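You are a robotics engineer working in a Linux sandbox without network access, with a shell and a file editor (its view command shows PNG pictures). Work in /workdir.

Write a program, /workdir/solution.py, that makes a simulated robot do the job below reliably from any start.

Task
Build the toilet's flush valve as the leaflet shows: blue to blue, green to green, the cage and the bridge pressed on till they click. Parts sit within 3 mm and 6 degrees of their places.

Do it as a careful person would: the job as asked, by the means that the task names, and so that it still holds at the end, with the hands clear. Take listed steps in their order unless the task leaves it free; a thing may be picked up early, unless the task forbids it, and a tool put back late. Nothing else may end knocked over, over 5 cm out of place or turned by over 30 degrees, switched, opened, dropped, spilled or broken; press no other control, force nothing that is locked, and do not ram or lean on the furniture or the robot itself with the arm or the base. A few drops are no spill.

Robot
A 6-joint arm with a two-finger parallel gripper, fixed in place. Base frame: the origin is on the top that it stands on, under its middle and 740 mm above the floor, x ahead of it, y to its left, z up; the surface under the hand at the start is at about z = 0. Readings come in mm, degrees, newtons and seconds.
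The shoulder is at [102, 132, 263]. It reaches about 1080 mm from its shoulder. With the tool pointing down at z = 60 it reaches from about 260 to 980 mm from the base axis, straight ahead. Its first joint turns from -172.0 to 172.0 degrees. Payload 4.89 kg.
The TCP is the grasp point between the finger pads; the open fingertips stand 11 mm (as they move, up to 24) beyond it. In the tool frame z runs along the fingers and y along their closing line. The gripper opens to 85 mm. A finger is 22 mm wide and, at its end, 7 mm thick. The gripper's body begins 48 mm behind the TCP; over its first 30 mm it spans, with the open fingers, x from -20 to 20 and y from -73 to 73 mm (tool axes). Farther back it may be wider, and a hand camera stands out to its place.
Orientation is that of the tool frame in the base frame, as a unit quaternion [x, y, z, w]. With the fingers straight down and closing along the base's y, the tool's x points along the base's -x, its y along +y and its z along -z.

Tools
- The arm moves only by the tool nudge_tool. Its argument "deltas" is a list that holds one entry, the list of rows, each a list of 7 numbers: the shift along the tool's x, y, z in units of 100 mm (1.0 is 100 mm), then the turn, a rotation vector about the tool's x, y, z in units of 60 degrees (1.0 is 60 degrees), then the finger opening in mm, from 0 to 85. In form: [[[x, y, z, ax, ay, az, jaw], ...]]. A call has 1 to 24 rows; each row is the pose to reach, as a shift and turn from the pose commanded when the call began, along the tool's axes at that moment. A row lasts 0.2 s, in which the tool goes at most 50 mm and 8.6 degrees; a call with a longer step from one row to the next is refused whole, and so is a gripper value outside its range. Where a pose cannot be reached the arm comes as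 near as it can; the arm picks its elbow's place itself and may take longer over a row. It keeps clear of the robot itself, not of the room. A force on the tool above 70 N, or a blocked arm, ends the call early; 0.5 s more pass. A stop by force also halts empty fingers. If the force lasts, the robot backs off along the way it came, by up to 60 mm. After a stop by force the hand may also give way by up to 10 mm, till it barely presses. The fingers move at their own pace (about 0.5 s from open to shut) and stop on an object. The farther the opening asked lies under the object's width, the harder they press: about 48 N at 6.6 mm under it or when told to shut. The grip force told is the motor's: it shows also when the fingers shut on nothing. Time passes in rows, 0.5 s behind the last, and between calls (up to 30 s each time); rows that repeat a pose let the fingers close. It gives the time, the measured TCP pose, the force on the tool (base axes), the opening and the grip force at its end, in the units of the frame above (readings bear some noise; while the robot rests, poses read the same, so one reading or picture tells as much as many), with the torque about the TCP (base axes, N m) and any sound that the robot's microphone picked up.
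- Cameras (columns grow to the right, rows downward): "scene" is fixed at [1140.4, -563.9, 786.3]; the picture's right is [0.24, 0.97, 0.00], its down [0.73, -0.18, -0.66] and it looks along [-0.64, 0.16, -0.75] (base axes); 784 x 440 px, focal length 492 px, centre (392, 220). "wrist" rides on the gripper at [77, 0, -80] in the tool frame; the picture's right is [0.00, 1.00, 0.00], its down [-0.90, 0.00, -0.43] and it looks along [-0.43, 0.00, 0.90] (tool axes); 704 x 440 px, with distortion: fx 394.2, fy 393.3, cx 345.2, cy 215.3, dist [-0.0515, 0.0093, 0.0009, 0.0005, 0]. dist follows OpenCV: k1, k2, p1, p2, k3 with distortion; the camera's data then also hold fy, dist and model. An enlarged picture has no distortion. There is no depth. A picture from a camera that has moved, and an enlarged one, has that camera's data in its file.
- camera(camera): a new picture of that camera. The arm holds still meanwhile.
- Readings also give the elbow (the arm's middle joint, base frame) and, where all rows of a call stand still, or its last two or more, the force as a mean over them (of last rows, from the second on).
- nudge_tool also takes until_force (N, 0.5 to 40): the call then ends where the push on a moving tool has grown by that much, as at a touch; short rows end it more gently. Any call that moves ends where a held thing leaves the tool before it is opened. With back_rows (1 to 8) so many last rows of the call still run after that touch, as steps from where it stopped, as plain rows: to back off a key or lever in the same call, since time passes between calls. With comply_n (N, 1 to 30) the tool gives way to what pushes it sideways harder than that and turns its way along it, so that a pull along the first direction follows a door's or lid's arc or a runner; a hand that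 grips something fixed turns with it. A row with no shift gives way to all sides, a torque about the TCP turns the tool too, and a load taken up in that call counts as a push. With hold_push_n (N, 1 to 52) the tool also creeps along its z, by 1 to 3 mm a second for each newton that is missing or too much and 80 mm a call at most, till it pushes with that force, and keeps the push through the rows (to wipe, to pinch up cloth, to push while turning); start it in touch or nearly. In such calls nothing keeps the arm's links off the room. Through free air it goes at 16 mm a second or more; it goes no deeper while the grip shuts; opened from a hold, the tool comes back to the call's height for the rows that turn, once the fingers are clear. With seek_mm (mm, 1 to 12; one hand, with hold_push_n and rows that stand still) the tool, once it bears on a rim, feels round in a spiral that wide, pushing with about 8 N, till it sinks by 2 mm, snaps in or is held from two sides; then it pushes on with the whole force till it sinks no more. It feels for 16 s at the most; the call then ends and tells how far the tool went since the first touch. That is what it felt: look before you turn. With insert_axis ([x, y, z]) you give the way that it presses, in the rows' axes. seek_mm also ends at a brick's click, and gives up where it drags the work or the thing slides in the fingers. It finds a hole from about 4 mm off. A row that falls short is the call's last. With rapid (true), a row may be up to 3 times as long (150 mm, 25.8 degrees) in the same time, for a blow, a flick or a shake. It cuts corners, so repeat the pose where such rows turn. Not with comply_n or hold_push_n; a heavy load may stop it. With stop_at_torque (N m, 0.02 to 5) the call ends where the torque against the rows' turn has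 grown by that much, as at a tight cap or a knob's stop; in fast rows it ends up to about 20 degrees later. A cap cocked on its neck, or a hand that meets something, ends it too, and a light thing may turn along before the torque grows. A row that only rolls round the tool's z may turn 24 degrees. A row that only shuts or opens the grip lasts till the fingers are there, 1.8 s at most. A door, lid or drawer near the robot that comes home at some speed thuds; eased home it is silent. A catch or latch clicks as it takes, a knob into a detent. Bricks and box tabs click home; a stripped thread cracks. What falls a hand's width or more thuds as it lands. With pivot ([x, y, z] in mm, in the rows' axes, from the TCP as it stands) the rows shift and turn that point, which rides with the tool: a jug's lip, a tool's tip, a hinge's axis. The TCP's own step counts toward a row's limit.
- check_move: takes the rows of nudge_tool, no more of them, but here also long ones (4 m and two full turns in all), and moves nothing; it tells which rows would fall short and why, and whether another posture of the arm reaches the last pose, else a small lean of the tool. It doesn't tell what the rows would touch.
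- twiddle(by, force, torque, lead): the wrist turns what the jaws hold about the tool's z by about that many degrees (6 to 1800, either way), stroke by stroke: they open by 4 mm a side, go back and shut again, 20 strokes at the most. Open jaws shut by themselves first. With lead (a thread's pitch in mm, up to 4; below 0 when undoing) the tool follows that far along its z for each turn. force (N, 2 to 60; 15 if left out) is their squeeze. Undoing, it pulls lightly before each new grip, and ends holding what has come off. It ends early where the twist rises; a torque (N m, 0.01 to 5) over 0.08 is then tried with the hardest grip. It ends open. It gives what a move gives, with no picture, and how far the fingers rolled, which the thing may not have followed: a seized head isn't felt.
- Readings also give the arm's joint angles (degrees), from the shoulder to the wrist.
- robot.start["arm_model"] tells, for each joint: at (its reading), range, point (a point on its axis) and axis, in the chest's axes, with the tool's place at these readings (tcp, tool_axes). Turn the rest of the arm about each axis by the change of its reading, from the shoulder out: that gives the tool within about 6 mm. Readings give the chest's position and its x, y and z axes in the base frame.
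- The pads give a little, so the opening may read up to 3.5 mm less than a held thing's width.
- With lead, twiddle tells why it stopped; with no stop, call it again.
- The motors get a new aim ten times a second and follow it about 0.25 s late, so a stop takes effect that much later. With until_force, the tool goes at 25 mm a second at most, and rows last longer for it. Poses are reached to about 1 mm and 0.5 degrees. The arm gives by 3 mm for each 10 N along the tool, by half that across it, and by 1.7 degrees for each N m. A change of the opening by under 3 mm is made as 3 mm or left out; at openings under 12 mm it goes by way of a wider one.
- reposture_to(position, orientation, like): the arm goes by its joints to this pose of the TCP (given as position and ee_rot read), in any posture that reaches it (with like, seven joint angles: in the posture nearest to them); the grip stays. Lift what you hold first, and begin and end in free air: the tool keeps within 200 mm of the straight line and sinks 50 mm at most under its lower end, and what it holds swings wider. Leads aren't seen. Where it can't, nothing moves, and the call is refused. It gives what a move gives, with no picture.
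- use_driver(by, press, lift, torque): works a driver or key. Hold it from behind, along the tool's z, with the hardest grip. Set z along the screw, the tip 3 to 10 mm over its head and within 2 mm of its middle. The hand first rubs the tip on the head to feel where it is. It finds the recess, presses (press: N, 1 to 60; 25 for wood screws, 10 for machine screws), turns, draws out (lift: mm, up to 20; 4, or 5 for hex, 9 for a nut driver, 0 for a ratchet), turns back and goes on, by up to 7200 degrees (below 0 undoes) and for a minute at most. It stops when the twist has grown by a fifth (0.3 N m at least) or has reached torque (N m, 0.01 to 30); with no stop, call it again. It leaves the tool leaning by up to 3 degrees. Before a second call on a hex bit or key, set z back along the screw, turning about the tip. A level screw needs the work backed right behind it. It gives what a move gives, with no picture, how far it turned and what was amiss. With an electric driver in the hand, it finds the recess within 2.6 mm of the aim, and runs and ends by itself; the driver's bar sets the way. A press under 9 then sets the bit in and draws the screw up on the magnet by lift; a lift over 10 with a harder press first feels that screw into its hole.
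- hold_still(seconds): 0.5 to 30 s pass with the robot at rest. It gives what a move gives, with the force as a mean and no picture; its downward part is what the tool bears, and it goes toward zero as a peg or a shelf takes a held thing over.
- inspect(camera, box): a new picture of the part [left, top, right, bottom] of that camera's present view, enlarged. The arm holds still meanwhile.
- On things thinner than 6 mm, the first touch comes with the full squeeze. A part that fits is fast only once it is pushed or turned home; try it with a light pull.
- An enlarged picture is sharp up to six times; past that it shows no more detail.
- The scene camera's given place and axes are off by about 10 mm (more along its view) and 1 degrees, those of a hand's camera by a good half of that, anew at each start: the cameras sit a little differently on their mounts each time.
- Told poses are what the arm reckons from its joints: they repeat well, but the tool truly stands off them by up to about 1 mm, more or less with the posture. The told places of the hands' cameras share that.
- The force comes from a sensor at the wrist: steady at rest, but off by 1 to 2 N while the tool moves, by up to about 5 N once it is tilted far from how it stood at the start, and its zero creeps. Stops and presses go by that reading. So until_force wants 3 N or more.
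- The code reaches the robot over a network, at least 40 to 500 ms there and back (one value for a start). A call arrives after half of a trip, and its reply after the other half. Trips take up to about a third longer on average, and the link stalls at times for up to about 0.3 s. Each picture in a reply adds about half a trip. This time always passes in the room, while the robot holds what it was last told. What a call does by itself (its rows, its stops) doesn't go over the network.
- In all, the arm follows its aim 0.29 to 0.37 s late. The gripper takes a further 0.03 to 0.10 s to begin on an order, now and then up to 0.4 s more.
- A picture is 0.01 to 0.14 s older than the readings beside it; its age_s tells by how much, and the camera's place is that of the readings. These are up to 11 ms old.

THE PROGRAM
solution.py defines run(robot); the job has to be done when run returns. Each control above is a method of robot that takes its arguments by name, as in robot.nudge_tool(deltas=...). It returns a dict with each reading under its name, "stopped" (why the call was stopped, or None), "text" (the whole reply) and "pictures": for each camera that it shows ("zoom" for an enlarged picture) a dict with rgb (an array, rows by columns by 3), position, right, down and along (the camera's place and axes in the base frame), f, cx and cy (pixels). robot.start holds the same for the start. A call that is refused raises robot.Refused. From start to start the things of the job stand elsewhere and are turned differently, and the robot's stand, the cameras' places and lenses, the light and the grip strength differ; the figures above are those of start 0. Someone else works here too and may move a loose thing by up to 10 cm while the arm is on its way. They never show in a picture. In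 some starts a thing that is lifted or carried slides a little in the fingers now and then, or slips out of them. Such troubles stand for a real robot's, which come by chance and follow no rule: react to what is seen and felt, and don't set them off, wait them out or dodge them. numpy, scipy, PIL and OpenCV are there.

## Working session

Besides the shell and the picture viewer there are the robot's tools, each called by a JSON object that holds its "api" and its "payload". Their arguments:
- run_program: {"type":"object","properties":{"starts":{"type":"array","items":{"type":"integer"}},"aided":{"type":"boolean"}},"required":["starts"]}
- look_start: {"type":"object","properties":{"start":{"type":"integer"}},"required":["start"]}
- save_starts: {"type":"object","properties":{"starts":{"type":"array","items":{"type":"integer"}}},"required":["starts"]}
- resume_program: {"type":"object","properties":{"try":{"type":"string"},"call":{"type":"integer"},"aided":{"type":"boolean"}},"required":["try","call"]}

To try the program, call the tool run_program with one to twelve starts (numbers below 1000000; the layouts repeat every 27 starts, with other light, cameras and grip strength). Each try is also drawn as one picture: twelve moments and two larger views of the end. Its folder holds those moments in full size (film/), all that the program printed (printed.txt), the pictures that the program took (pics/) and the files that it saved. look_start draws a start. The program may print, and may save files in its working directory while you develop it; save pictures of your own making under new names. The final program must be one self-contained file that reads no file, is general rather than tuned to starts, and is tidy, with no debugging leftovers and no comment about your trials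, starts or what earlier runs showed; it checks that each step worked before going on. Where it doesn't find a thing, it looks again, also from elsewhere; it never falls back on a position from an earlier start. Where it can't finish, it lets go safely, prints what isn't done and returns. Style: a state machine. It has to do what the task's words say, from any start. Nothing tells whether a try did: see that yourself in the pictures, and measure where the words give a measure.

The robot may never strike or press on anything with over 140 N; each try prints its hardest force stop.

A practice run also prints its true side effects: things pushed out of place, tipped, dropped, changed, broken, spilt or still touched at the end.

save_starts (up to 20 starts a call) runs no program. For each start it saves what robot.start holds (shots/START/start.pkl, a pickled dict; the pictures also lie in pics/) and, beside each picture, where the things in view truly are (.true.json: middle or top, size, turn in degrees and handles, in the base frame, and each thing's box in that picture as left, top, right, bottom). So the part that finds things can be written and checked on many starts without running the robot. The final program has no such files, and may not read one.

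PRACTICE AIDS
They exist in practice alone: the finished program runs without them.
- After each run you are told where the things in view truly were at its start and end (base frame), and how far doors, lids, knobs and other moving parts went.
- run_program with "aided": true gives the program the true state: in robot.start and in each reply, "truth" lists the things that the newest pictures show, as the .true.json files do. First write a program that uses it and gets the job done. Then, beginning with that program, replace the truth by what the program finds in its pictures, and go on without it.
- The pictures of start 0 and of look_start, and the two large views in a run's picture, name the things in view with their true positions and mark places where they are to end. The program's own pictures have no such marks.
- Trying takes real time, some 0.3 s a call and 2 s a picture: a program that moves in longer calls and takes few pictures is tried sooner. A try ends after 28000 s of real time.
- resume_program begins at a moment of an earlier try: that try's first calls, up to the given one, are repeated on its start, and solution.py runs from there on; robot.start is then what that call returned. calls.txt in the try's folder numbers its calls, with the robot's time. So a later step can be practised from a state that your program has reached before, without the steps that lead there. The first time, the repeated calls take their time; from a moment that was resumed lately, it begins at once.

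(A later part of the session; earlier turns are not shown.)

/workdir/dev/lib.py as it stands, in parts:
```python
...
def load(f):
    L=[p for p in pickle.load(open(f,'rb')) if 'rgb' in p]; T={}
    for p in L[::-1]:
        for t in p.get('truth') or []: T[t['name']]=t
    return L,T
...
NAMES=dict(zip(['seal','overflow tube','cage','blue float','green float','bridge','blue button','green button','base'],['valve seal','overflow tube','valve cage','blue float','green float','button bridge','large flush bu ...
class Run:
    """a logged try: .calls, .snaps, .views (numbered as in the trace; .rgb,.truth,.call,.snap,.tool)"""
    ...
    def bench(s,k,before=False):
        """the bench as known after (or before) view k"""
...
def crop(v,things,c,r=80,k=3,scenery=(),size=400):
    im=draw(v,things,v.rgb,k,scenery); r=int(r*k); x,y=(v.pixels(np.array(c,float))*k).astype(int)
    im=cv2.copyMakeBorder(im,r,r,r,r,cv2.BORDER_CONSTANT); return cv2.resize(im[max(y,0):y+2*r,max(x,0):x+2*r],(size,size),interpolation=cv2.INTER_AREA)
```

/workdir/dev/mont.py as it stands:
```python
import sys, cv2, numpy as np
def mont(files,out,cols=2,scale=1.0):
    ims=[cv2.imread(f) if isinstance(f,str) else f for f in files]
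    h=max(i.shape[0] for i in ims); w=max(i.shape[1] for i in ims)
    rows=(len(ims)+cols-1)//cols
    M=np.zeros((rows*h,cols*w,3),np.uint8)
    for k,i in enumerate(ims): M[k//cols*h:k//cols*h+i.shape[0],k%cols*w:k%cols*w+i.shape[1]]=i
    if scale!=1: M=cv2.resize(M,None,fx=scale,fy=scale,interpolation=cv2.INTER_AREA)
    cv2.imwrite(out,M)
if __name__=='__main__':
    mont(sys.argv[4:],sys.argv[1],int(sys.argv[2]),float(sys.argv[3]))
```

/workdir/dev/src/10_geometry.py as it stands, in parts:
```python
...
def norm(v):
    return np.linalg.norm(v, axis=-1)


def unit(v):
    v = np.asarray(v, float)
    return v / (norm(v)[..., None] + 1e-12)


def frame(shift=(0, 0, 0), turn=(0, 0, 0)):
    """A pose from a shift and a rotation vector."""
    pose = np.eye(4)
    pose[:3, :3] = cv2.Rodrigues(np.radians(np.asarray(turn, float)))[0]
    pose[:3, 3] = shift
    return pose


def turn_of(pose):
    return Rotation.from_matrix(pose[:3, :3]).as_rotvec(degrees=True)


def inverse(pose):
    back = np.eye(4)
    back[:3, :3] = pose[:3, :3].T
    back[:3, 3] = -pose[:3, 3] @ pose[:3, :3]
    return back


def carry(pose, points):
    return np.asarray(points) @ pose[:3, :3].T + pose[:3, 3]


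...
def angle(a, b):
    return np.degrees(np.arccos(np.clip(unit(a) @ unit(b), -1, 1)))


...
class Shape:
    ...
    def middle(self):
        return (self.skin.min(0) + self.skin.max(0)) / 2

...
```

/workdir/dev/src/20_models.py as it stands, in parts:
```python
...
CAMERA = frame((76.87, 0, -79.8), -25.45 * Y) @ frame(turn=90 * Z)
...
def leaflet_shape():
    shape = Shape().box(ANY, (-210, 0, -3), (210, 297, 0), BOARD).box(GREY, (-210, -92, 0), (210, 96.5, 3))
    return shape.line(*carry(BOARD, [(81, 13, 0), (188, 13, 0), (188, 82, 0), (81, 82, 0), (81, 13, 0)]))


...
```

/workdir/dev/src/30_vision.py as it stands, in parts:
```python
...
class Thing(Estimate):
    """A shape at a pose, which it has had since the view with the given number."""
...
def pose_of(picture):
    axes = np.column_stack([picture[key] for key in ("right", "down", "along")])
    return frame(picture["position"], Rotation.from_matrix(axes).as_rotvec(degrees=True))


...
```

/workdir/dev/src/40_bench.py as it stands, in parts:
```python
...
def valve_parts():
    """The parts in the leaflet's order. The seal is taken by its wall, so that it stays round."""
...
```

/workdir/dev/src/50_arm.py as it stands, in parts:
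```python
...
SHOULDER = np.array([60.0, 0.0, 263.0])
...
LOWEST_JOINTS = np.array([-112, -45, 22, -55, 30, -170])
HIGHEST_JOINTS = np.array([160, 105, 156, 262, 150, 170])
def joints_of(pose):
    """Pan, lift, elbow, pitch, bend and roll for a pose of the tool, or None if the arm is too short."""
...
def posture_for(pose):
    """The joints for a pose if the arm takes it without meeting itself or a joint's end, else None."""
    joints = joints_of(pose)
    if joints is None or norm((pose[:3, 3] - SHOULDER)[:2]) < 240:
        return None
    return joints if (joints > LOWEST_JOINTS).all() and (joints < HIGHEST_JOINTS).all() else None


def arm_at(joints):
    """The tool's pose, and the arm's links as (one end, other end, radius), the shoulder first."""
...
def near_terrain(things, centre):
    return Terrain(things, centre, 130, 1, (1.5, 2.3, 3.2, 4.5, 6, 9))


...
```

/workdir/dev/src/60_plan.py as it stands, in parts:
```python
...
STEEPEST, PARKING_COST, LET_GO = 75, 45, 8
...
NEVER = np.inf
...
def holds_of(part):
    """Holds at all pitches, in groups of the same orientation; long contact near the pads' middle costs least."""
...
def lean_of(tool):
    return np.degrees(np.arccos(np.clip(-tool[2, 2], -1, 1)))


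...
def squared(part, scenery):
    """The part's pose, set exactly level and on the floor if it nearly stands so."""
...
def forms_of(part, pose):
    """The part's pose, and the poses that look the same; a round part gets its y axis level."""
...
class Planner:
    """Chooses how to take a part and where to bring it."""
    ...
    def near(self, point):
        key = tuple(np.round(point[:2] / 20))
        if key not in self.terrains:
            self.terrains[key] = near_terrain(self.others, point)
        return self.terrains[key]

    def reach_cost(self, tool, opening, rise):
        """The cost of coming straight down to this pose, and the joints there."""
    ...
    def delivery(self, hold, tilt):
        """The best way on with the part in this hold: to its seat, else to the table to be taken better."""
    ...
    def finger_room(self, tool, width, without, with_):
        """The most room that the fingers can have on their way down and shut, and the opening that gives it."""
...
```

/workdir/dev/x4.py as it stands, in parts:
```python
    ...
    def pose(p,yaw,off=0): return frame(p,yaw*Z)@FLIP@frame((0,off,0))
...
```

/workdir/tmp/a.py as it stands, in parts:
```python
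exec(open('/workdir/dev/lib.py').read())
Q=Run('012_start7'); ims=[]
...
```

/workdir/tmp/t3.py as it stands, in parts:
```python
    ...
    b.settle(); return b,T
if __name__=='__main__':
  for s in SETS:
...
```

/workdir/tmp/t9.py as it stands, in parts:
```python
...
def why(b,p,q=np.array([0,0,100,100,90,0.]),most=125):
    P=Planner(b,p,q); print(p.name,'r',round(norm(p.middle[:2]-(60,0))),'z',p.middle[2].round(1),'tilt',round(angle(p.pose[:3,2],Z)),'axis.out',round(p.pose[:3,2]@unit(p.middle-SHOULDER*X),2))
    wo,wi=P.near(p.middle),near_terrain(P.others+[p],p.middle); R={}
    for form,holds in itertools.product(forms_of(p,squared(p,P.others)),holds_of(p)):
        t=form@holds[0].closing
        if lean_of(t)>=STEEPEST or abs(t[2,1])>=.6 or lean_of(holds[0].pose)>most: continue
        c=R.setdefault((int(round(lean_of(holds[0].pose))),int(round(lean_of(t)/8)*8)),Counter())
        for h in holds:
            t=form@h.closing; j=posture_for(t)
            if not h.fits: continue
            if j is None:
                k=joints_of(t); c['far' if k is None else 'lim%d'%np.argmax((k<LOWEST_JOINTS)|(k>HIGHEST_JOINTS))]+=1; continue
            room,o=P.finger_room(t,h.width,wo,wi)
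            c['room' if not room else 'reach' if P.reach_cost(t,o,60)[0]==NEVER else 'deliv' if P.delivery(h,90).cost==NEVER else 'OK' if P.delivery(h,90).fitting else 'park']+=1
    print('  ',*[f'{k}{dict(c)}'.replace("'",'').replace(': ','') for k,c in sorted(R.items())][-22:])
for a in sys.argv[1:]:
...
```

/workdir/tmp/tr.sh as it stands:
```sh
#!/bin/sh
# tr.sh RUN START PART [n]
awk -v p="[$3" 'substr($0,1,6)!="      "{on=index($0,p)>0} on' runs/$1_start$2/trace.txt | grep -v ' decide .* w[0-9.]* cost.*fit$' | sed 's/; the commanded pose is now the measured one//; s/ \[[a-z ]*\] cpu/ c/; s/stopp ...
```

```bash
cd /workdir; cat > tmp/tt.py <<'E'
import sys,pickle,glob,numpy as np
run,name,a,b=sys.argv[1],sys.argv[2],int(sys.argv[3]),int(sys.argv[4])
calls,snaps=pickle.load(open(glob.glob(f'/workdir/runs/{run}')[0]+'/log.pkl','rb'))
for i in range(a,b+1):
    n,kw,r=calls[i]
    if isinstance(r,str): print(i,r); continue
    t=[t for t in r.get('truth') or [] if name in t['name']]
    rows=kw.get('deltas',[[]])[0]
    print(i,n[:5],len(rows),{k:v for k,v in kw.items() if k not in('deltas','box','camera')} or '',rows[-1][6] if rows else '',r.get('time_s'),r.get('position',''),r.get('ft_force',''),r.get('grip_width',''),r.get('grip_force',''),str(r.get('stopped') or '')[:40],r.get('heard') or '','|',[(x.get('middle'),x.get('turn')) for x in t])
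E
python3 - <<'E'
import pickle
c,s=pickle.load(open('/workdir/runs/016_start1/log.pkl','rb')); print(c[136][2]['truth'][0]); print(c[136][2].keys())
E
python3 tmp/tt.py 016_start1 "small" 133 140;  python3 tmp/tt.py 016_start0 "bridge" 91 107
```

```text
{'name': 'flush valve base', 'centre': [145.0, -541.0, 63.0], 'size': [170.0, 110.0, 126.0], 'yaw': -91.0, 'tilt': 0, 'foot_top_z': [0.0, 126.0]}
dict_keys(['stopped', 'text', 'time_s', 'position', 'ee_rot', 'ft_force', 'mean force', 'torque', 'grip_width', 'grip_force', 'joint angles', 'elbow', "joints allow a turn about the tool's z of", 'chest position', 'chest axes', 'truth', 'pictures'])
133 nudge 13  40.6 398.1 [297.4, -831.7, 127.2] [0.6, 0.2, 0.7] 40.5 0.0   | [(None, None)]
134 inspe 0   None       | [(None, None)]
135 nudge 19 {'until_force': 7} 40.6 404.2 [296.7, -833.1, 52.1] [0.0, -0.5, 0.8] 40.5 0.1   | [(None, None)]
136 nudge 3  13.600000000000001 405.9 [296.7, -833.1, 52.2] [-0.1, -0.3, 1.1] 13.1 0.1   | [(None, None)]
137 nudge 3  40.6 407.7 [296.7, -833.1, 52.1] [-0.2, -0.3, 1.0] 40.5 0.1   | [(None, None)]
138 nudge 11  40.6 410.9 [296.6, -833.4, 192.0] [-0.1, -0.2, -0.1] 40.5 0.0   | [(None, None)]
139 nudge 5  40.6 415.8 [297.5, -834.0, 127.4] [0.2, -0.3, 0.9] 40.5 0.2   | [(None, None)]
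140 inspe 0   None       | [(None, None)]
91 nudge 19  60.0 264.4 [322.0, -144.4, 123.6] [-0.1, -0.2, 0.2] 60.5 0.1   | [(None, None)]
92 inspe 0   None       | [(None, None)]
93 nudge 21 {'until_force': 7} 60.0 272.3 [321.2, -143.5, 38.9] [0.0, -0.2, -0.1] 60.5 0.0   | [(None, None)]
94 nudge 3  31.0 274.6 [321.3, -143.5, 39.1] [-0.2, -0.5, 0.3] 38.1 46.6   | [(None, None)]
95 nudge 13  31.0 276.4 [320.9, -143.7, 88.6] [0.1, -0.4, -0.3] 30.8 0.0 stopped in row 6: the held thing left th  | [(None, None)]
96 nudge 3  46.0 278.1 [321.0, -143.5, 88.6] [0.1, -0.5, -0.6] 45.5 0.0   | [(None, None)]
97 nudge 4  46.0 279.8 [320.8, -143.2, 128.5] [-0.4, -0.6, -0.3] 45.5 0.2   | [(None, None)]
98 nudge 18  46.0 284.3 [360.7, -119.7, 276.8] [-0.1, -0.6, -0.3] 45.5 0.1   | [(None, None)]
99 inspe 0   None       | [(None, None)]
100 nudge 18  60.0 292.0 [320.6, -142.7, 124.7] [0.3, -0.6, 0.2] 59.6 0.0   | [(None, None)]
101 inspe 0   None       | [(None, None)]
102 nudge 21 {'until_force': 7} 60.0 299.4 [320.3, -143.0, 38.5] [0.0, -0.1, 0.3] 59.6 0.0   | [(None, None)]
103 nudge 3  31.0 301.0 [320.4, -143.0, 38.5] [0.1, -0.4, 0.3] 30.8 0.0   | [(None, None)]
104 nudge 3  60.0 302.6 [320.4, -143.0, 38.5] [0.0, 0.0, 0.4] 59.6 0.0   | [(None, None)]
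105 nudge 12  60.0 305.9 [320.4, -143.0, 189.8] [0.1, -0.8, 0.0] 59.6 0.0   | [(None, None)]
106 nudge 5  60.0 308.5 [319.9, -143.5, 125.7] [-0.2, -0.3, 0.1] 59.6 0.1   | [(None, None)]
107 inspe 0   None       | [(None, None)]
```

```bash
cd /workdir; sed -i "s/\[(x.get('middle'),x.get('turn')) for x in t\]/*[f\"{x['centre']} y{x['yaw']} t{x['tilt']}\" for x in t]/" tmp/tt.py; python3 tmp/tt.py 016_start1 "small" 133 140 | sed 's/.*\(time\)//' | cut -c1-12,60-;  python3 tmp/tt.py 016_start0 "bridge" 91 107 | awk -F'|' '{print substr($1,1,10) $2}'; tmp/tr.sh 016 10 "green float" 14;  tmp/tr.sh 016 11 "green button" 14; tmp/tr.sh 016 16 seal 50;  tmp/tr.sh 016 16 "overflow" 12
```

```text
133 nudge 130.7] 40.5 0.0   | [297.0, -834.0, 22.0] y-8.0 t0
134 inspe 0 
135 nudge 1952.1] [0.0, -0.5, 0.8] 40.5 0.1   | [257.0, -882.0, 14.0] y91.0 t90
136 nudge 3  [-0.1, -0.3, 1.1] 13.1 0.1   | [257.0, -882.0, 14.0] y91.0 t90
137 nudge 3 1.0] 40.5 0.1   | [257.0, -882.0, 14.0] y91.0 t90
138 nudge 11, -0.1] 40.5 0.0   | [257.0, -882.0, 14.0] y91.0 t90
139 nudge 5 0.9] 40.5 0.2   | [257.0, -882.0, 14.0] y91.0 t90
140 inspe 0 
91 nudge 1 [321.0, -143.0, 29.0] y-44.0 t9
92 inspe 0 [321.0, -143.0, 29.0] y-44.0 t9
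93 nudge 2 [321.0, -143.0, 29.0] y-44.0 t9
94 nudge 3 [321.0, -143.0, 29.0] y-44.0 t9
95 nudge 1 [320.0, -142.0, 29.0] y-43.0 t9
96 nudge 3 [320.0, -142.0, 29.0] y-43.0 t9
97 nudge 4 [320.0, -142.0, 29.0] y-43.0 t9
98 nudge 1 [320.0, -142.0, 29.0] y-43.0 t9
99 inspe 0 [320.0, -142.0, 29.0] y-43.0 t9
100 nudge  [320.0, -142.0, 29.0] y-43.0 t9
101 inspe  [320.0, -142.0, 29.0] y-43.0 t9
102 nudge  [264.0, -88.0, 18.0] y-46.0 t0
103 nudge  [264.0, -88.0, 18.0] y-46.0 t0
104 nudge  [264.0, -88.0, 18.0] y-46.0 t0
105 nudge  [264.0, -88.0, 18.0] y-46.0 t0
106 nudge  [264.0, -88.0, 18.0] y-46.0 t0
107 inspe  [264.0, -88.0, 18.0] y-46.0 t0
 319.6 #105 v26 tick_off c0 at [183.3, -436.9, 184.5] w44.9
 319.6 #105 v26 decide c1 at [183.3, -436.9, 184.5] w44.9 cost24 lean0 open59 
 325.4 #107 v27 approach c1 at [203.1, -666.9, 124.6] w58.8 cost20 lean0 open59 
      track green float share1.00 [-0.1, 0.3, 0.1] mark0.76
 337.0 #111 v27 grasp c0 at [201.7, -667.7, 29.6] w58.8
 340.4 #112 v27 recover c0 at [202.6, -667.4, 188.9] w58.8
 340.4 #112 v27 decide c0 at [202.6, -667.4, 188.9] w58.8 cost21 lean0 open59 
 342.8 #114 v28 approach c1 at [201.8, -667.0, 124.1] w58.8 cost21 lean0 open59 
      track green float share1.00 [52.8, 9.3, 0.3] mark0.80 fresh
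 342.8 #114 v28 decide c1 at [201.8, -667.0, 124.1] w58.8 cost29 lean0 open59 
 351.4 #117 v29 approach c1 at [255.2, -657.4, 123.4] w58.8 cost28 lean0 open59 
      track green float share1.00 [0.1, -0.1, -0.1] mark0.79
 365.0 #121 v29 grasp c0 at [253.9, -658.5, 129.7] w37.9
 365.0 #121 v29 decide c0 at [253.9, -658.5, 129.7] w37.9 cost28 lean0 open59 
 423.4 #126 v29 tick_off c0 at [242.6, -515.1, 251.7] w34.8
 423.4 #126 v29 decide c4 at [242.6, -515.1, 251.7] w34.8 cost31 lean0 open40.6 
 432.0 #128 v30 approach c1 at [339.3, -766.1, 127.1] w40.8 cost30 lean0 open40.6 
      track green button share1.00 [0.1, 0.2, -0.9] mark0.61
 437.9 #129 v30 grasp c0 at [339.8, -769.9, 52.4] w40.8
 441.1 #130 v30 recover c0 at [339.3, -769.2, 192.3] w40.8
 441.1 #130 v30 decide c4 at [339.3, -769.2, 192.3] w40.8 cost30 lean0 open40.6 
 447.2 #132 v31 approach c1 at [339.9, -766.6, 127.2] w40.8 cost30 lean0 open40.6 
      track green button share1.00 [0.1, -0.3, -0.8] mark0.61
 458.4 #135 v31 grasp c0 at [339.8, -768.8, 152.1] w18.7
 458.4 #135 v31 decide c0 at [339.8, -768.8, 152.1] w18.7 cost30 lean0 open40.6 
 462.2 #136 v31 bring c0 at [277.8, -535.4, 219.1] w18.7 cost13 lean0 open26.6 fit
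 462.2 #137 v32 align c0 at [279.2, -534.8, 218.3] w18.7 cost8 lean0 open26.6 fit
      held [0.7, 0.4, -0.5] [-0.1, -0.5, -0.0] share1.00 mark0.75
   7.2 #2 v0 survey c4 at [209.1, -421.9, 374.0] w85.2
  20.9 #8 v3 calibrate c3 at [252.8, -470.3, 265.5] w85.2
  32.6 #12 v5 take_stock c17 at [299.6, -233.4, 253.4] w85.2
  32.6 #12 v5 decide c2 at [299.6, -233.4, 253.4] w85.2 cost64 lean0 open27.2 
  55.5 #14 v6 approach c1 at [231.2, -274.1, 128.9] w27.3 cost60 lean0 open27.2 
      track seal share1.00 [0.0, 0.1, -0.2] mark0.84
  67.7 #18 v6 grasp c0 at [230.5, -273.5, 30.7] w27.6
  71.2 #19 v6 recover c0 at [231.1, -272.6, 194.1] w27.6
  71.2 #19 v6 decide c1 at [231.1, -272.6, 194.1] w27.6 cost61 lean0 open27.2 
  74.5 #21 v7 approach c1 at [231.0, -274.0, 128.5] w27.6 cost61 lean0 open27.2 
      track seal share1.00 [-29.1, 76.3, -0.2] mark0.82 fresh
  74.5 #21 v7 decide c3 at [231.0, -274.0, 128.5] w27.6 cost125 lean32 open27.2 
  87.3 #24 v8 approach c1 at [187.9, -205.3, 130.4] w27.6 cost118 lean32 open27.2 
      track seal share0.63 [0.2, -0.1, 0.4] mark0.80
  99.8 #28 v8 grasp c0 at [185.8, -205.7, 32.5] w27.6
 103.3 #29 v8 recover c0 at [185.7, -206.0, 195.8] w27.6
 103.3 #29 v8 decide c2 at [185.7, -206.0, 195.8] w27.6 cost137 lean32 open27.2 
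 115.0 #32 v9 approach c1 at [188.1, -206.9, 131.5] w27.6 cost135 lean32 open27.2 
      track seal share1.00 [-0.2, 2.7, -0.5] mark0.79 fresh
 129.9 #36 v9 grasp c0 at [188.9, -204.0, 131.5] w9.9
 129.9 #36 v9 decide c0 at [188.9, -204.0, 131.5] w9.9 cost135 lean32 open27.2 
 135.4 #37 v9 bring c0 at [-13.9, -590.2, 173.1] w9.9 cost76 lean32 open21.2 
 135.4 #38 v10 align c0 at [-14.2, -590.2, 173.4] w9.9 cost28 lean33 open21.2 
      held [-0.9, -1.1, 0.2] [-0.8, 0.7, -0.0] share0.83 mark0.71
 145.4 #40 v10 insert c0 at [-12.8, -590.8, 27.2] w9.9
 150.5 #42 v10 release c0 at [-12.9, -590.7, 130.2] w21.7
 150.5 #42 v10 decide c2 at [-12.9, -590.7, 130.2] w21.7 cost62 lean0 open27.2 
 155.4 #43 v10 approach c0 at [-14.9, -585.6, 189.9] w27.6 cost62 lean0 open27.2 
 157.0 #44 v10 recover c0 at [-14.8, -585.7, 193.1] w27.6
 157.0 #44 v10 decide c1 at [-14.8, -585.7, 193.1] w27.6 cost60 lean0 open27.2 
 161.4 #46 v11 approach c1 at [-9.7, -591.7, 129.0] w27.6 cost58 lean0 open27.2 
      track seal share1.00 [-0.1, 1.3, 0.2] mark0.84 fresh
 175.5 #50 v11 grasp c0 at [-7.4, -590.9, 132.1] w13.3
 175.5 #50 v11 decide c0 at [-7.4, -590.9, 132.1] w13.3 cost58 lean0 open27.2 
 178.6 #51 v11 bring c0 at [223.4, -511.6, 172.1] w13.3 cost21 lean0 open21.2 fit
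 186.8 #54 v12 align c0 at [222.9, -513.0, 68.9] w12.7 cost20 lean0 open21.2 fit
      held [0.3, -0.2, 0.2] [0.2, -0.2, -0.0] share0.75 mark0.78
      track base share0.84 [-0.5, 0.0, 0.0] mark0.73 fresh
 186.8 #55 v13 align c0 at [222.8, -512.5, 69.0] w12.7 cost20 lean1 open21.2 fit
      held [0.4, -0.1, -0.5] [-0.4, -0.6, -0.0] share0.75 mark0.78
      track base share0.49 [0.2, -0.1, -0.0] mark0.74 fresh
 190.2 #56 v13 insert c0 at [222.6, -512.6, 60.6] w12.7
 195.0 #58 v13 release c0 at [222.7, -512.3, 169.3] w21.1
 197.6 #60 v14 check c0 at [235.6, -499.5, 168.0] w21.1
      track base share0.77 [-0.3, 0.2, 0.0] mark0.76 fresh
      off [0.1, 0.1, -1.2] tilt0.6 r0.73 base0.64
 197.6 #60 v14 tick_off c0 at [235.6, -499.5, 168.0] w21.1
 197.6 #60 v14 decide c1 at [235.6, -499.5, 168.0] w21.1 cost23 lean0 open46 
 203.7 #62 v15 approach c1 at [295.8, -197.7, 126.7] w45.9 cost22 lean0 open46 
      track overflow tube share1.00 [0.4, 0.2, 1.1] mark0.72
 213.7 #65 v15 grasp c0 at [295.1, -197.5, 131.3] w17.7
      #65 row 7: the held thing left the tool | None F[-0.2, -0.2, 0.5]
 215.6 #66 v15 slipped c0 at [295.0, -197.5, 131.3] w31.6
 215.6 #66 v15 decide c0 at [295.0, -197.5, 131.3] w31.6 cost22 lean0 open46 
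 220.3 #68 v16 search c1 at [320.2, -152.4, 273.8] w31.6
 220.3 #68 v16 decide c1 at [320.2, -152.4, 273.8] w31.6 cost25 lean0 open46 
 225.5 #70 v17 approach c1 at [293.7, -196.2, 127.4] w46.5 cost22 lean0 open46 
      track overflow tube share1.00 [0.1, -0.3, -0.1] mark0.78
```

```bash
cd /workdir; tmp/tr.sh 016 13 "blue button" 40; python3 tmp/tt.py 016_start13 "leaflet" 1 158 | awk -F'|' '$2!=l && $2!=""{print; l=$2}' | cut -c1-150; tmp/tr.sh 016 16 bridge 14;  python3 tmp/tt.py 016_start11 "base" 1 140 | awk -F'|' '$2!=l && $2!=""{print; l=$2}' | cut -c1-170
```

```text
 398.9 #124 v28 tick_off c0 at [411.7, -323.7, 248.2] w0.0
 398.9 #124 v28 decide c10 at [411.7, -323.7, 248.2] w0.0 cost135 lean30 open40.7 
 413.9 #126 v29 approach c2 at [740.3, -195.4, 131.2] w40.9 cost131 lean30 open40.7 
      track blue button share1.00 [-0.2, -0.4, 0.4] mark0.71
 427.7 #130 v29 grasp c0 at [740.8, -195.2, 136.9] w26.7
 427.7 #130 v29 decide c0 at [740.8, -195.2, 136.9] w26.7 cost131 lean30 open40.7 
 436.1 #132 v29 bring c1 at [501.4, -217.5, 182.2] w26.7 cost90 lean60 open34.7 
 436.1 #133 v30 align c1 at [502.5, -217.7, 182.0] w26.7 cost101 lean62 open34.7 
      held [0.2, -0.1, -0.1] [-0.4, -2.0, 0.0] share1.00 mark0.61
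 436.1 #133 v30 decide c0 at [502.5, -217.7, 182.0] w26.7 cost101 lean62 open34.7 
 446.7 #135 v30 bring c0 at [226.7, -523.4, 248.5] w26.7 cost101 lean62 open34.7 
 446.7 #135 v30 recover c0 at [226.7, -523.4, 248.5] w26.7
 446.7 #135 v30 decide c0 at [226.7, -523.4, 248.5] w26.7 cost101 lean62 open34.7 
 448.5 #136 v30 bring c0 at [227.0, -523.5, 246.8] w26.7 cost94 lean62 open34.7 
 448.5 #136 v30 recover c0 at [227.0, -523.5, 246.8] w26.7
 448.5 #136 v30 decide c0 at [227.0, -523.5, 246.8] w26.7 cost94 lean62 open34.7 
 450.2 #137 v30 bring c0 at [227.0, -523.5, 246.8] w26.7 cost154 lean62 open34.7 
 450.2 #137 v30 recover c0 at [227.0, -523.5, 246.8] w26.7
 450.2 #137 v30 decide c0 at [227.0, -523.5, 246.8] w26.7 cost154 lean62 open34.7 
 451.9 #138 v30 bring c0 at [227.0, -523.5, 246.8] w26.7 cost154 lean62 open34.7 
 454.1 #139 v30 recover c0 at [208.8, -421.8, 373.7] w26.7
 454.1 #139 v30 decide c0 at [208.8, -421.8, 373.7] w26.7 cost154 lean62 open34.7 
 458.0 #140 v30 bring c0 at [223.8, -516.8, 193.8] w26.7 cost157 lean62 open34.7 
 458.0 #141 v31 align c0 at [224.3, -516.6, 193.8] w26.7 cost109 lean63 open34.7 
      held [-0.4, 0.0, 0.2] [0.2, -0.6, 0.0] share1.00 mark0.62
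 459.9 #142 v31 insert c0 at [224.0, -516.6, 193.9] w26.7
 461.4 #143 v31 recover c0 at [223.9, -516.6, 195.7] w26.7
 461.4 #143 v31 decide c0 at [223.9, -516.6, 195.7] w26.7 cost109 lean63 open34.7 
 463.1 #144 v31 bring c0 at [223.9, -516.6, 195.7] w26.7 cost154 lean63 open34.7 
 463.1 #145 v32 align c0 at [224.5, -516.4, 195.8] w26.7 cost109 lean63 open34.7 
      held [-0.0, 0.0, 0.0] [0.0, -0.1, -0.0] share1.00 mark0.62
 465.1 #146 v32 insert c0 at [223.9, -516.6, 195.7] w26.7
 466.4 #147 v32 recover c0 at [223.9, -516.6, 195.6] w26.7
 466.4 #147 v32 decide c0 at [223.9, -516.6, 195.6] w26.7 cost109 lean63 open34.7 
 468.2 #148 v32 bring c0 at [223.9, -516.6, 195.7] w26.7 cost154 lean63 open34.7 
 468.2 #149 v33 align c0 at [224.5, -516.4, 195.8] w26.7 cost109 lean62 open34.7 
      held [-0.1, 0.0, -0.0] [0.1, 0.3, 0.1] share1.00 mark0.64
 470.1 #150 v33 insert c0 at [223.9, -516.6, 195.7] w26.7
 471.4 #151 v33 recover c0 at [224.4, -516.5, 196.7] w26.7
 471.4 #151 v33 decide c0 at [224.4, -516.5, 196.7] w26.7 cost109 lean62 open34.7 
1 camer 0   None       | [450.0, -30.0, 133.0] y0.0 t0
6 nudge 21  85.0 17.1 [401.5, -342.3, 264.5] [0.0, 0.4, 0.2] 85.1 0.0   | [454.0, -31.0, 133.0] y0.0 t0
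7 nudge 13  85.0 20.6 [403.9, -339.9, 265.3] [0.2, -0.2, 0.4] 85.1 0.0   | [457.0, -32.0, 133.0] y0.0 t0
11 nudge 16  85.0 30.5 [270.8, -264.5, 235.8] [1.7, 0.9, -0.4] 85.1 0.0   | [463.0, -41.0, 133.0] y1.0 t0
42 nudge 20  46.0 145.2 [139.8, -342.8, 129.5] [-0.5, -1.0, 0.3] 45.9 0.1   | [475.0, -88.0, 152.0] y3.0 t15
44 nudge 15 {'until_force': 7} 46.0 160.9 [143.0, -342.8, 78.9] [-1.5, -1.3, 1.2] 45.9 0.0   | [482.0, -51.0, 133.0] y4.0 t0
47 nudge 21  18.0 172.0 [227.1, -378.4, 208.9] [-1.4, -0.1, -0.1] 24.1 23.5   | [487.0, -41.0, 133.0] y1.0 t0
152 nudge 21  21.7 476.6 [562.4, -390.1, 172.9] [-0.3, -0.9, 0.3] 26.7 18.6   | [488.0, -42.0, 133.0] y1.0 t0
 420.4 #132 v30 tick_off c0 at [232.8, -557.4, 213.3] w45.0
 420.4 #132 v30 decide c47 at [232.8, -557.4, 213.3] w45.0 cost109 lean32 open85 
 456.2 #134 v31 approach c3 at [83.8, -615.5, 119.9] w84.9 cost107 lean32 open85 
      track bridge share1.00 [0.4, -0.2, -0.4] mark0.72
 470.4 #137 v31 grasp c0 at [83.5, -615.2, 137.6] w80.0
 470.4 #137 v31 decide c0 at [83.5, -615.2, 137.6] w80.0 cost107 lean32 open85 
 471.9 #138 v31 bring c0 at [83.5, -615.2, 137.5] w80.0 cost54 lean58 open85 fit
 475.3 #140 v31 recover c0 at [209.2, -421.6, 373.9] w80.0
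 479.5 #141 v31 bring c0 at [336.0, -499.9, 187.1] w80.0 cost53 lean58 open85 fit
 485.2 #144 v32 align c1 at [252.9, -500.1, 163.6] w80.0 cost49 lean58 open85 fit
      held [0.1, -0.5, -0.6] [0.1, -0.0, 0.0] share0.76 mark0.67
      track base share0.40 [0.2, 0.0, -0.0] mark0.77 fresh
 485.2 #145 v33 align c1 at [252.6, -499.7, 163.7] w80.0 cost48 lean58 open85 fit
      held [-0.0, 0.0, -0.1] [0.0, -0.0, 0.1] share0.76 mark0.68
1 camer 0   None       | [268.0, -539.0, 63.0] y15.0 t0
109 nudge 21  0.0 381.9 [268.4, -540.1, 169.9] [0.1, -0.4, -0.3] 0.0 24.3   | [257.0, -539.0, 63.0] y14.0 t0
```

View /workdir/runs/016_start13/film.png

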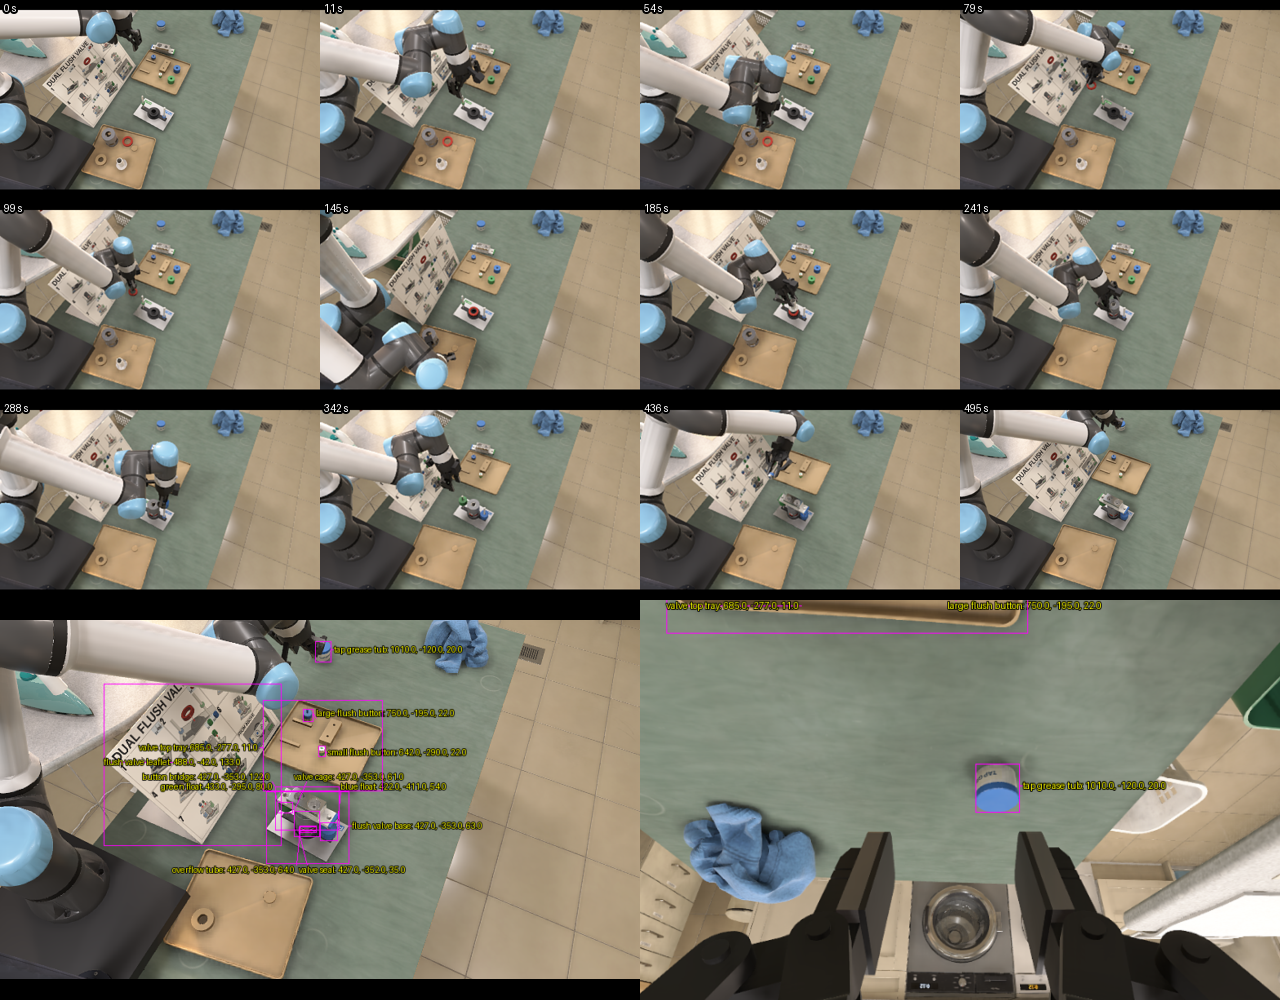

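```bash
cd /workdir; python3 - <<'E'
exec(open('/workdir/dev/lib.py').read())
for s,ks in ((13,(134,135,136,140,142)),(16,(43,138))):
    c,sn=pickle.load(open(f'runs/016_start{s}/log.pkl','rb'))
    for k in ks:
        n,kw,r=c[k]; t=r['text']; print(s,k,len(kw['deltas'][0]),r['joint angles'],r['position'],t[:330].replace('\n',' ') if 'time_s' not in t[:8] else '')
        x=[x for x in sn if x['call']>=k][0]; print('    planned',joints_of(x['tool']), 'last row',np.round(kw['deltas'][0][-1],2))
E
tmp/tr.sh 016 11 bridge 22; python3 tmp/tt.py 016_start11 "bridge" 104 112 | cut -c1-170
```

```text
13 134 21 [-69.1, 27.3, 0.0, 92.8, 74.7, 76.1, 16.7] [395.2, -340.0, 207.9] 
    planned [-110.65   45.38  115.31  126.69   34.46   50.7 ] last row [ 0.74 -1.23  0.79 -1.19 -0.14  0.92 21.7 ]
13 135 21 [-109.3, 17.9, 0.0, 111.0, 94.6, 35.6, 49.4] [226.7, -523.4, 248.5] 
    planned [-110.65   45.38  115.31  126.69   34.46   50.7 ] last row [-1.53 -1.75 -1.16 -1.23  0.23  0.84 21.7 ]
13 136 5 [-109.3, 18.1, 0.0, 111.1, 94.8, 35.6, 49.4] [227.0, -523.5, 246.8] 
    planned [-110.65   45.38  115.31  126.69   34.46   50.7 ] last row [-0.63  0.03  0.24 -0.03  0.01  0.03 21.7 ]
13 140 16 [-108.6, 21.5, 0.0, 114.1, 105.2, 39.8, 50.6] [223.8, -516.8, 193.8] 
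    planned [-110.65   45.38  115.31  126.69   34.46   50.7 ] last row [-0.66  0.84  1.91 -0.38  0.98  0.63 21.7 ]
13 142 21 [-108.5, 21.5, 0.0, 114.1, 105.2, 39.9, 50.6] [224.0, -516.6, 193.9] 
    planned [-110.85   45.52  115.25  126.03   33.97   50.07] last row [-0.74  0.08  0.39 -0.06  0.1   0.07 21.7 ]
16 43 17 [-108.9, 23.3, 0.0, 100.1, 119.4, 93.6, 131.9] [-14.9, -585.6, 189.9] 
    planned [-110.47   38.01  109.06  147.08   90.    129.53] last row [-0.04 -0.01  0.04  0.01  0.54  0.   27.2 ]
16 138 21 [-112.0, 31.3, 0.0, 100.3, 118.0, 60.9, -116.1] [83.5, -615.2, 137.5] 
    planned [-63.58  38.32  96.38  99.42 139.53 -47.08] last row [-1.85  1.02  0.12 -0.35  1.03  0.19 72.4 ]
 305.5 #95 v23 tick_off c0 at [355.6, -522.1, 198.7] w45.5
 305.5 #95 v23 decide c27 at [355.6, -522.1, 198.7] w45.5 cost99 lean21 open85 
 345.1 #99 v24 approach c2 at [289.9, -931.8, 119.7] w85.3 cost90 lean21 open85 
      track bridge share1.00 [-0.4, -0.4, -0.7] mark0.66
 358.4 #102 v24 grasp c0 at [288.9, -929.0, 152.5] w80.1
 358.4 #102 v24 decide c0 at [288.9, -929.0, 152.5] w80.1 cost90 lean21 open85 
 367.7 #104 v24 bring c0 at [273.2, -556.5, 181.3] w80.1 cost43 lean45 open85 fit
 367.7 #105 v25 align c0 at [273.1, -555.6, 182.0] w80.1 cost37 lean45 open85 fit
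      held [0.3, -0.7, 0.2] [-0.3, -0.0, 0.2] share0.75 mark0.75
      track base share0.36 [0.1, 0.3, -0.0] mark0.80 fresh
 372.3 #106 v25 insert c0 at [272.8, -557.6, 140.4] w80.1
 376.6 #108 v25 release c0 at [273.1, -557.6, 159.2] w85.3
 388.0 #112 v25 press c0 at [269.3, -540.2, 188.3] w0.0
      #110 row 5: the force on the tool changed by as much as was asked; the commanded pos | None F[-0.6, -0.6, 1.4]
      #111 None | snap F[-1.8, 7.1, 27.0]
 388.0 #112 v25 decide c0 at [269.3, -540.2, 188.3] w0.0 cost9 lean0 openNone 
 390.3 #114 v26 check c1 at [264.9, -509.4, 240.2] w0.0
      track base share0.57 [-11.3, -0.4, 0.0] mark0.66 fresh
      off [0.2, 0.1, -0.2] tilt0.2 r0.66 base0.54
104 nudge 15  72.4 367.7 [273.2, -556.5, 181.3] [0.3, 0.4, 2.2] 80.1 34.4   | [269.0, -539.0, 164.0] y15.0 t0
105 inspe 0   None       | [269.0, -539.0, 164.0] y15.0 t0
106 nudge 14 {'until_force': 12} 72.4 372.3 [272.8, -557.6, 140.4] [-0.2, 0.8, 10.1] 80.1 33.9   | [268.0, -540.0, 123.0] y15.0 t0
107 nudge 3  85.0 374.9 [272.9, -557.6, 140.4] [0.1, 0.6, 2.9] 85.3 0.2   | [268.0, -540.0, 123.0] y15.0 t0
108 nudge 3  85.0 376.6 [273.1, -557.6, 159.2] [0.5, -0.5, 1.6] 85.3 0.1   | [268.0, -540.0, 123.0] y15.0 t0
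109 nudge 21  0.0 381.9 [268.4, -540.1, 169.9] [0.1, -0.4, -0.3] 0.0 24.3   | [257.0, -539.0, 123.0] y14.0 t0
110 nudge 5 {'until_force': 7} 0.0 383.8 [269.2, -540.4, 165.5] [-0.6, -0.6, 1.4] 0.0 24.8 stopped in row 5: the force on the tool   | [257.0, -539.0, 123.0] y14.0 t0
111 nudge 7 {'hold_push_n': 26} 0.0 386.3 [269.4, -540.5, 164.2] [-1.8, 7.1, 27.0] 0.0 24.8  snap | [257.0, -539.0, 122.0] y14.0 t0
112 nudge 4  0.0 388.0 [269.3, -540.2, 188.3] [0.2, -0.2, -0.5] 0.0 24.5   | [257.0, -539.0, 122.0] y14.0 t0
```

```bash
cd /workdir; sed -n 78,100p dev/lib.py; python3 - <<'E'
exec(open('/workdir/dev/lib.py').read())
c,sn=pickle.load(open(f'runs/016_start13/log.pkl','rb'))
print([x['leaflet'][:3,3] for x in sn[:4]], turn_of(sn[3]['leaflet']))
L=Thing(leaflet_shape(),sn[3]['leaflet']); print(L.middle); last=None
for k in list(range(2,50)):
    n,kw,r=c[k]
    if 'joint angles' not in r: continue
    t=[t for t in r['truth'] if 'leaflet' in t['name']]
    if t: last=t[0]
    j=np.delete(r['joint angles'],2); _,links=arm_at(j); P=carry(frame(np.array(last['centre'])*(1,1,0),last['yaw']*Z),L.shape.skin); d=[]
    for a,b,rr in links[:2]:
        u=np.clip((P-a)@(b-a)/((b-a)@(b-a)),0,1); d.append((norm(P-a-u[:,None]*(b-a))-rr).min())
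    if min(d)<25: print(k,j[:3],np.round(d),last['centre'],last['tilt'],bool(t))
E
```

```text
        x=s.views[k].snap
        if before: x=[y for y in s.snaps if y['call']<s.views[k].call][-1]
        b=Bench(); b.wrist_camera,b.scene_camera,b.views,b.settled=s.cam,s.scam,s.views[:k+1],True
        for p in list(b.parts):
            if p.name in x['parts']: p.pose=x['parts'][p.name]
            else: b.join(p)
        b.base.pose,b.leaflet.pose=x['base'],x['leaflet']
        for t,P in zip(b.trays,x['trays']):
            t.pose=P
            if P is not None:
                t.shape=max([(b.rating(Thing(h(Shape()),P),[v for v in s.views[:6] if v.hand]),h) for h in (with_body_holders,with_top_holders)],key=first)[1](tray_shape())
        return b
    def moves(s,a,b):
        for i in range(a,b+1):
            n,kw,r=s.calls[i]
            if n=='nudge_tool' and not isinstance(r,str): print(i,r['time_s'],len(kw['deltas'][0]),'jaw',kw['deltas'][0][-1][-1],r['position'],r['ft_force'],'w',r['grip_width'],r['grip_force'],str(r['stopped'])[:30],r.get('heard'))
def crop(v,things,c,r=80,k=3,scenery=(),size=400):
    im=draw(v,things,v.rgb,k,scenery); r=int(r*k); x,y=(v.pixels(np.array(c,float))*k).astype(int)
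    im=cv2.copyMakeBorder(im,r,r,r,r,cv2.BORDER_CONSTANT); return cv2.resize(im[max(y,0):y+2*r,max(x,0):x+2*r],(size,size),interpolation=cv2.INTER_AREA)
[array([422.23, -43.33,  -0.  ]), array([452.91, -32.48,  -0.  ]), array([451.33, -27.85,  -0.  ]), array([451.33, -27.85,  -0.  ])] [-0.   -0.   -0.24]
[451.33 -27.85 132.62]
2 [-57.3  11.2 103.1] [23. 31.] [450.0, -30.0, 133.0] 0 True
4 [-57.    0.7 119.8] [23. 34.] [450.0, -30.0, 133.0] 0 True
6 [-59.5   1.7 116.8] [20. 31.] [454.0, -31.0, 133.0] 0 True
7 [-60.7   2.1 115.4] [20. 32.] [457.0, -32.0, 133.0] 0 True
11 [-65.7 -15.4 136.6] [20. 33.] [463.0, -41.0, 133.0] 0 True
42 [-107.2    6.   133.4] [-4. 18.] [475.0, -88.0, 152.0] 15 True
44 [-107.6   17.6  130.7] [ 6. 26.] [482.0, -51.0, 133.0] 0 True
45 [-107.6   17.6  130.7] [ 6. 26.] [482.0, -51.0, 133.0] 0 True
46 [-107.6    4.4  125.4] [ 6. 26.] [482.0, -51.0, 133.0] 0 False
47 [-83.6   1.6 123.4] [ 5. 26.] [487.0, -41.0, 133.0] 0 True
```

```bash
cd /workdir; cat > tmp/why.py <<'E'
exec(open('/workdir/dev/lib.py').read())
def why(b,p,q=np.array([0,0,100,100,90,0.]),most=181):
    P=Planner(b,p,q); print(p.name,p.middle,'r',round(norm(p.middle[:2]-(60,0))),'tilt',round(angle(p.pose[:3,2],Z)),'axis.out',round(p.pose[:3,2]@unit(p.middle-SHOULDER*X),2))
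    wo,wi=P.near(p.middle),near_terrain(P.others+[p],p.middle); R={}
    for form,holds in itertools.product(forms_of(p,squared(p,P.others)),holds_of(p)):
        t=form@holds[0].closing
        if lean_of(t)>=STEEPEST or abs(t[2,1])>=.6 or lean_of(holds[0].pose)>most: continue
        c=R.setdefault((int(round(lean_of(holds[0].pose))),int(round(lean_of(t)/15)*15)),Counter())
        for h in holds:
            t=form@h.closing; j=posture_for(t)
            if not h.fits: continue
            if j is None:
                k=joints_of(t); c['far' if k is None else 'lim%d'%np.argmax((k<LOWEST_JOINTS)|(k>HIGHEST_JOINTS))]+=1; continue
            room,o=P.finger_room(t,h.width,wo,wi)
            c['room' if not room else 'reach' if P.reach_cost(t,o,60)[0]==NEVER else 'deliv' if P.delivery(h,90).cost==NEVER else 'OK' if P.delivery(h,90).fitting else 'park']+=1
    print('  ',*[f'{k}{dict(c)}'.replace("'",'').replace(': ','') for k,c in sorted(R.items()) if c][-40:])
if __name__=='__main__':
    R=Run(sys.argv[1]); k=int(sys.argv[2]); b=R.bench(k); why(b,b.parts[0])
    cv2.imwrite('tmp/o.png',crop(R.views[k],[b.parts[0]],b.parts[0].middle,60,4,b.scenery,500))
E
python3 tmp/why.py 016_start1 34
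```

```text
green button [ 257.49 -882.2    12.99] r 904 tilt 90 axis.out 0.19
   (16, 75){far570} (24, 60){far690} (24, 75){far460} (32, 60){far874, lim2172, lim414} (45, 45){far600, room216, lim2184} (58, 30){far400, room200} (58, 45){far200, room200} (70, 15){lim288, far80} (70, 30){far336, room336} (80, 15){lim2118, room146, far132} (80, 30){far132, room132} (90, 0){room110} (90, 15){far110, room110} (90, 30){far110, room110} (105, 15){room300, far150} (105, 30){far150, room150} (120, 30){room404, far202} (120, 45){far202, room202} (135, 45){room400, far200} (135, 60){far200, room200} (150, 60){room212, far424, lim4424}
```

View /workdir/tmp/o.png

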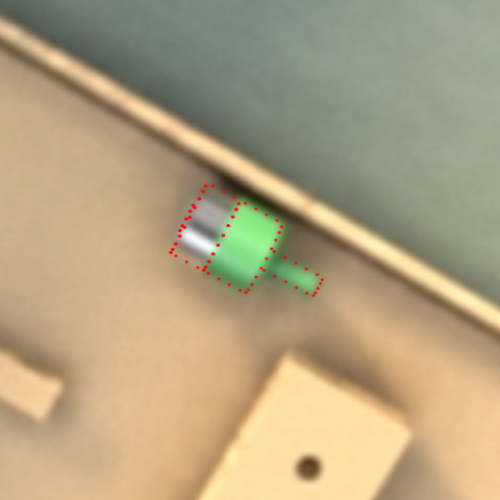

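```bash
cd /workdir; cat > tmp/held.py <<'E'
exec(open('/workdir/dev/lib.py').read())
import collections
run=sys.argv[1]; only=sys.argv[2:] ; rows=collections.defaultdict(list)
P={p.name:p for p in valve_parts()}
for d in sorted(glob.glob(f'runs/{run}_start*')):
    c,sn=pickle.load(open(d+'/log.pkl','rb'))
    for i,x in enumerate(sn):
        if x['state']!='align' or x['hold'] is None: continue
        name=list(x['parts'])[0]; k=max(j for j in range(x['call']+1) if c[j][0]=='inspect'); r=c[k][2]
        t=[t for t in r.get('truth') or [] if t['name']==NAMES[name]]
        if not t: continue
        tool=pose_of(r['pictures']['zoom'])@inverse(CAMERA); pose=tool@inverse(x['hold']); e=carry(pose,P[name].shape.middle)-t[0]['centre']
        rows[name].append((d[9:].replace('start',''),k,e,angle(pose[:3,2],Z),t[0]['tilt']))
for n,L in rows.items():
    E=np.array([l[2] for l in L]); print(n,len(L),'mean',E.mean(0),'sd',E.std(0))
    print('   ',*[f"{s}#{k}{np.round(e,1).tolist()}t{a:.0f}/{b}" for s,k,e,a,b in L if norm(e)>2.3 or abs(a-b)>2.5 or n in only])
E
python3 tmp/held.py 016 seal
```

```text
seal 27 mean [ 0.05  0.36 -1.32] sd [1.16 0.95 1.57]
    0#20[-1.0, -0.8, -1.1]t4/6 0#23[-0.5, -0.1, -0.7]t1/2 1#19[0.6, 0.1, -0.7]t2/0 1#22[1.2, 0.5, 0.8]t2/2 10#20[-1.2, -0.1, -1.2]t3/5 10#23[-2.4, -1.6, -4.6]t2/3 10#38[1.6, 1.4, -2.5]t5/9 10#41[2.4, 0.7, -3.0]t2/5 11#21[0.1, -1.3, -1.2]t2/0 11#24[0.3, -0.9, -0.9]t1/2 13#21[0.2, 0.2, 0.2]t2/1 13#33[0.3, 0.5, -0.2]t2/0 13#36[-0.1, 0.4, -0.0]t1/2 16#38[-0.4, -0.0, 0.2]t1/2 16#52[-0.1, 0.0, 0.0]t1/0 16#55[-0.3, 0.2, -0.7]t1/0 2#19[-0.2, -0.4, -0.9]t2/0 3#19[-1.1, 1.4, -1.4]t2/0 3#22[-1.0, 1.5, -1.2]t1/2 4#22[2.1, 1.7, -5.4]t4/12 4#25[2.1, 2.9, -5.5]t3/8 4#37[1.2, 0.7, -1.4]t5/9 4#40[0.3, 0.3, -1.1]t2/4 6#19[-0.2, 0.7, -1.0]t1/0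 6#22[0.2, 1.1, -0.7]t1/1 8#19[-1.3, 0.6, -0.4]t2/0 8#22[-1.5, -0.1, -1.1]t1/1
overflow tube 22 mean [ 0.08  0.09 -0.14] sd [0.52 0.52 0.46]
   
cage 25 mean [ 0.04  0.08 -0.85] sd [0.64 0.79 0.9 ]
    1#67[1.0, -0.5, -2.2]t1/1 3#56[-0.8, -0.8, -2.1]t0/1 4#70[-1.1, 2.5, -1.9]t2/2
blue float 11 mean [ 0.01  0.01 -0.24] sd [0.38 0.75 0.34]
   
green float 11 mean [ 0.1   0.02 -0.38] sd [0.62 0.66 0.54]
   
bridge 14 mean [ 0.08  0.07 -0.36] sd [0.6  0.42 0.41]
   
blue button 14 mean [ 0.22  0.31 -0.43] sd [0.55 0.43 0.46]
    13#141[0.6, 0.5, -0.9]t96/93 13#145[0.8, 0.6, -1.0]t96/93 13#149[0.8, 0.6, -1.0]t96/93 6#134[0.7, 0.8, -0.9]t3/0
green button 9 mean [-0.25 -0.36 -0.82] sd [0.48 0.75 0.64]
   
```

```bash
cd /workdir; cat > tmp/v1.py <<'E'
exec(open('/workdir/dev/lib.py').read())
ims=[]
for a in sys.argv[1:]:
    run,k=a.split(':'); R=Run(run); v=R.views[int(k)]; x=v.snap; p=[q for q in valve_parts() if q.name==list(x['parts'])[0]][0]
    t=Thing(p.shape,v.tool@inverse(x['hold'])); r=p.shape.radius*1.35*v.f/norm(t.middle-v.pose[:3,3])
    ims.append(crop(v,[t],t.middle,r,3,[],400))
cv2.imwrite('tmp/o.png',np.vstack([np.hstack(ims[i:i+3]) for i in range(0,len(ims),3)]))
E
python3 tmp/v1.py 016_start4:7 016_start10:8 016_start6:7 016_start10:12 016_start2:7 016_start3:7
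```

```text
(no output)
```

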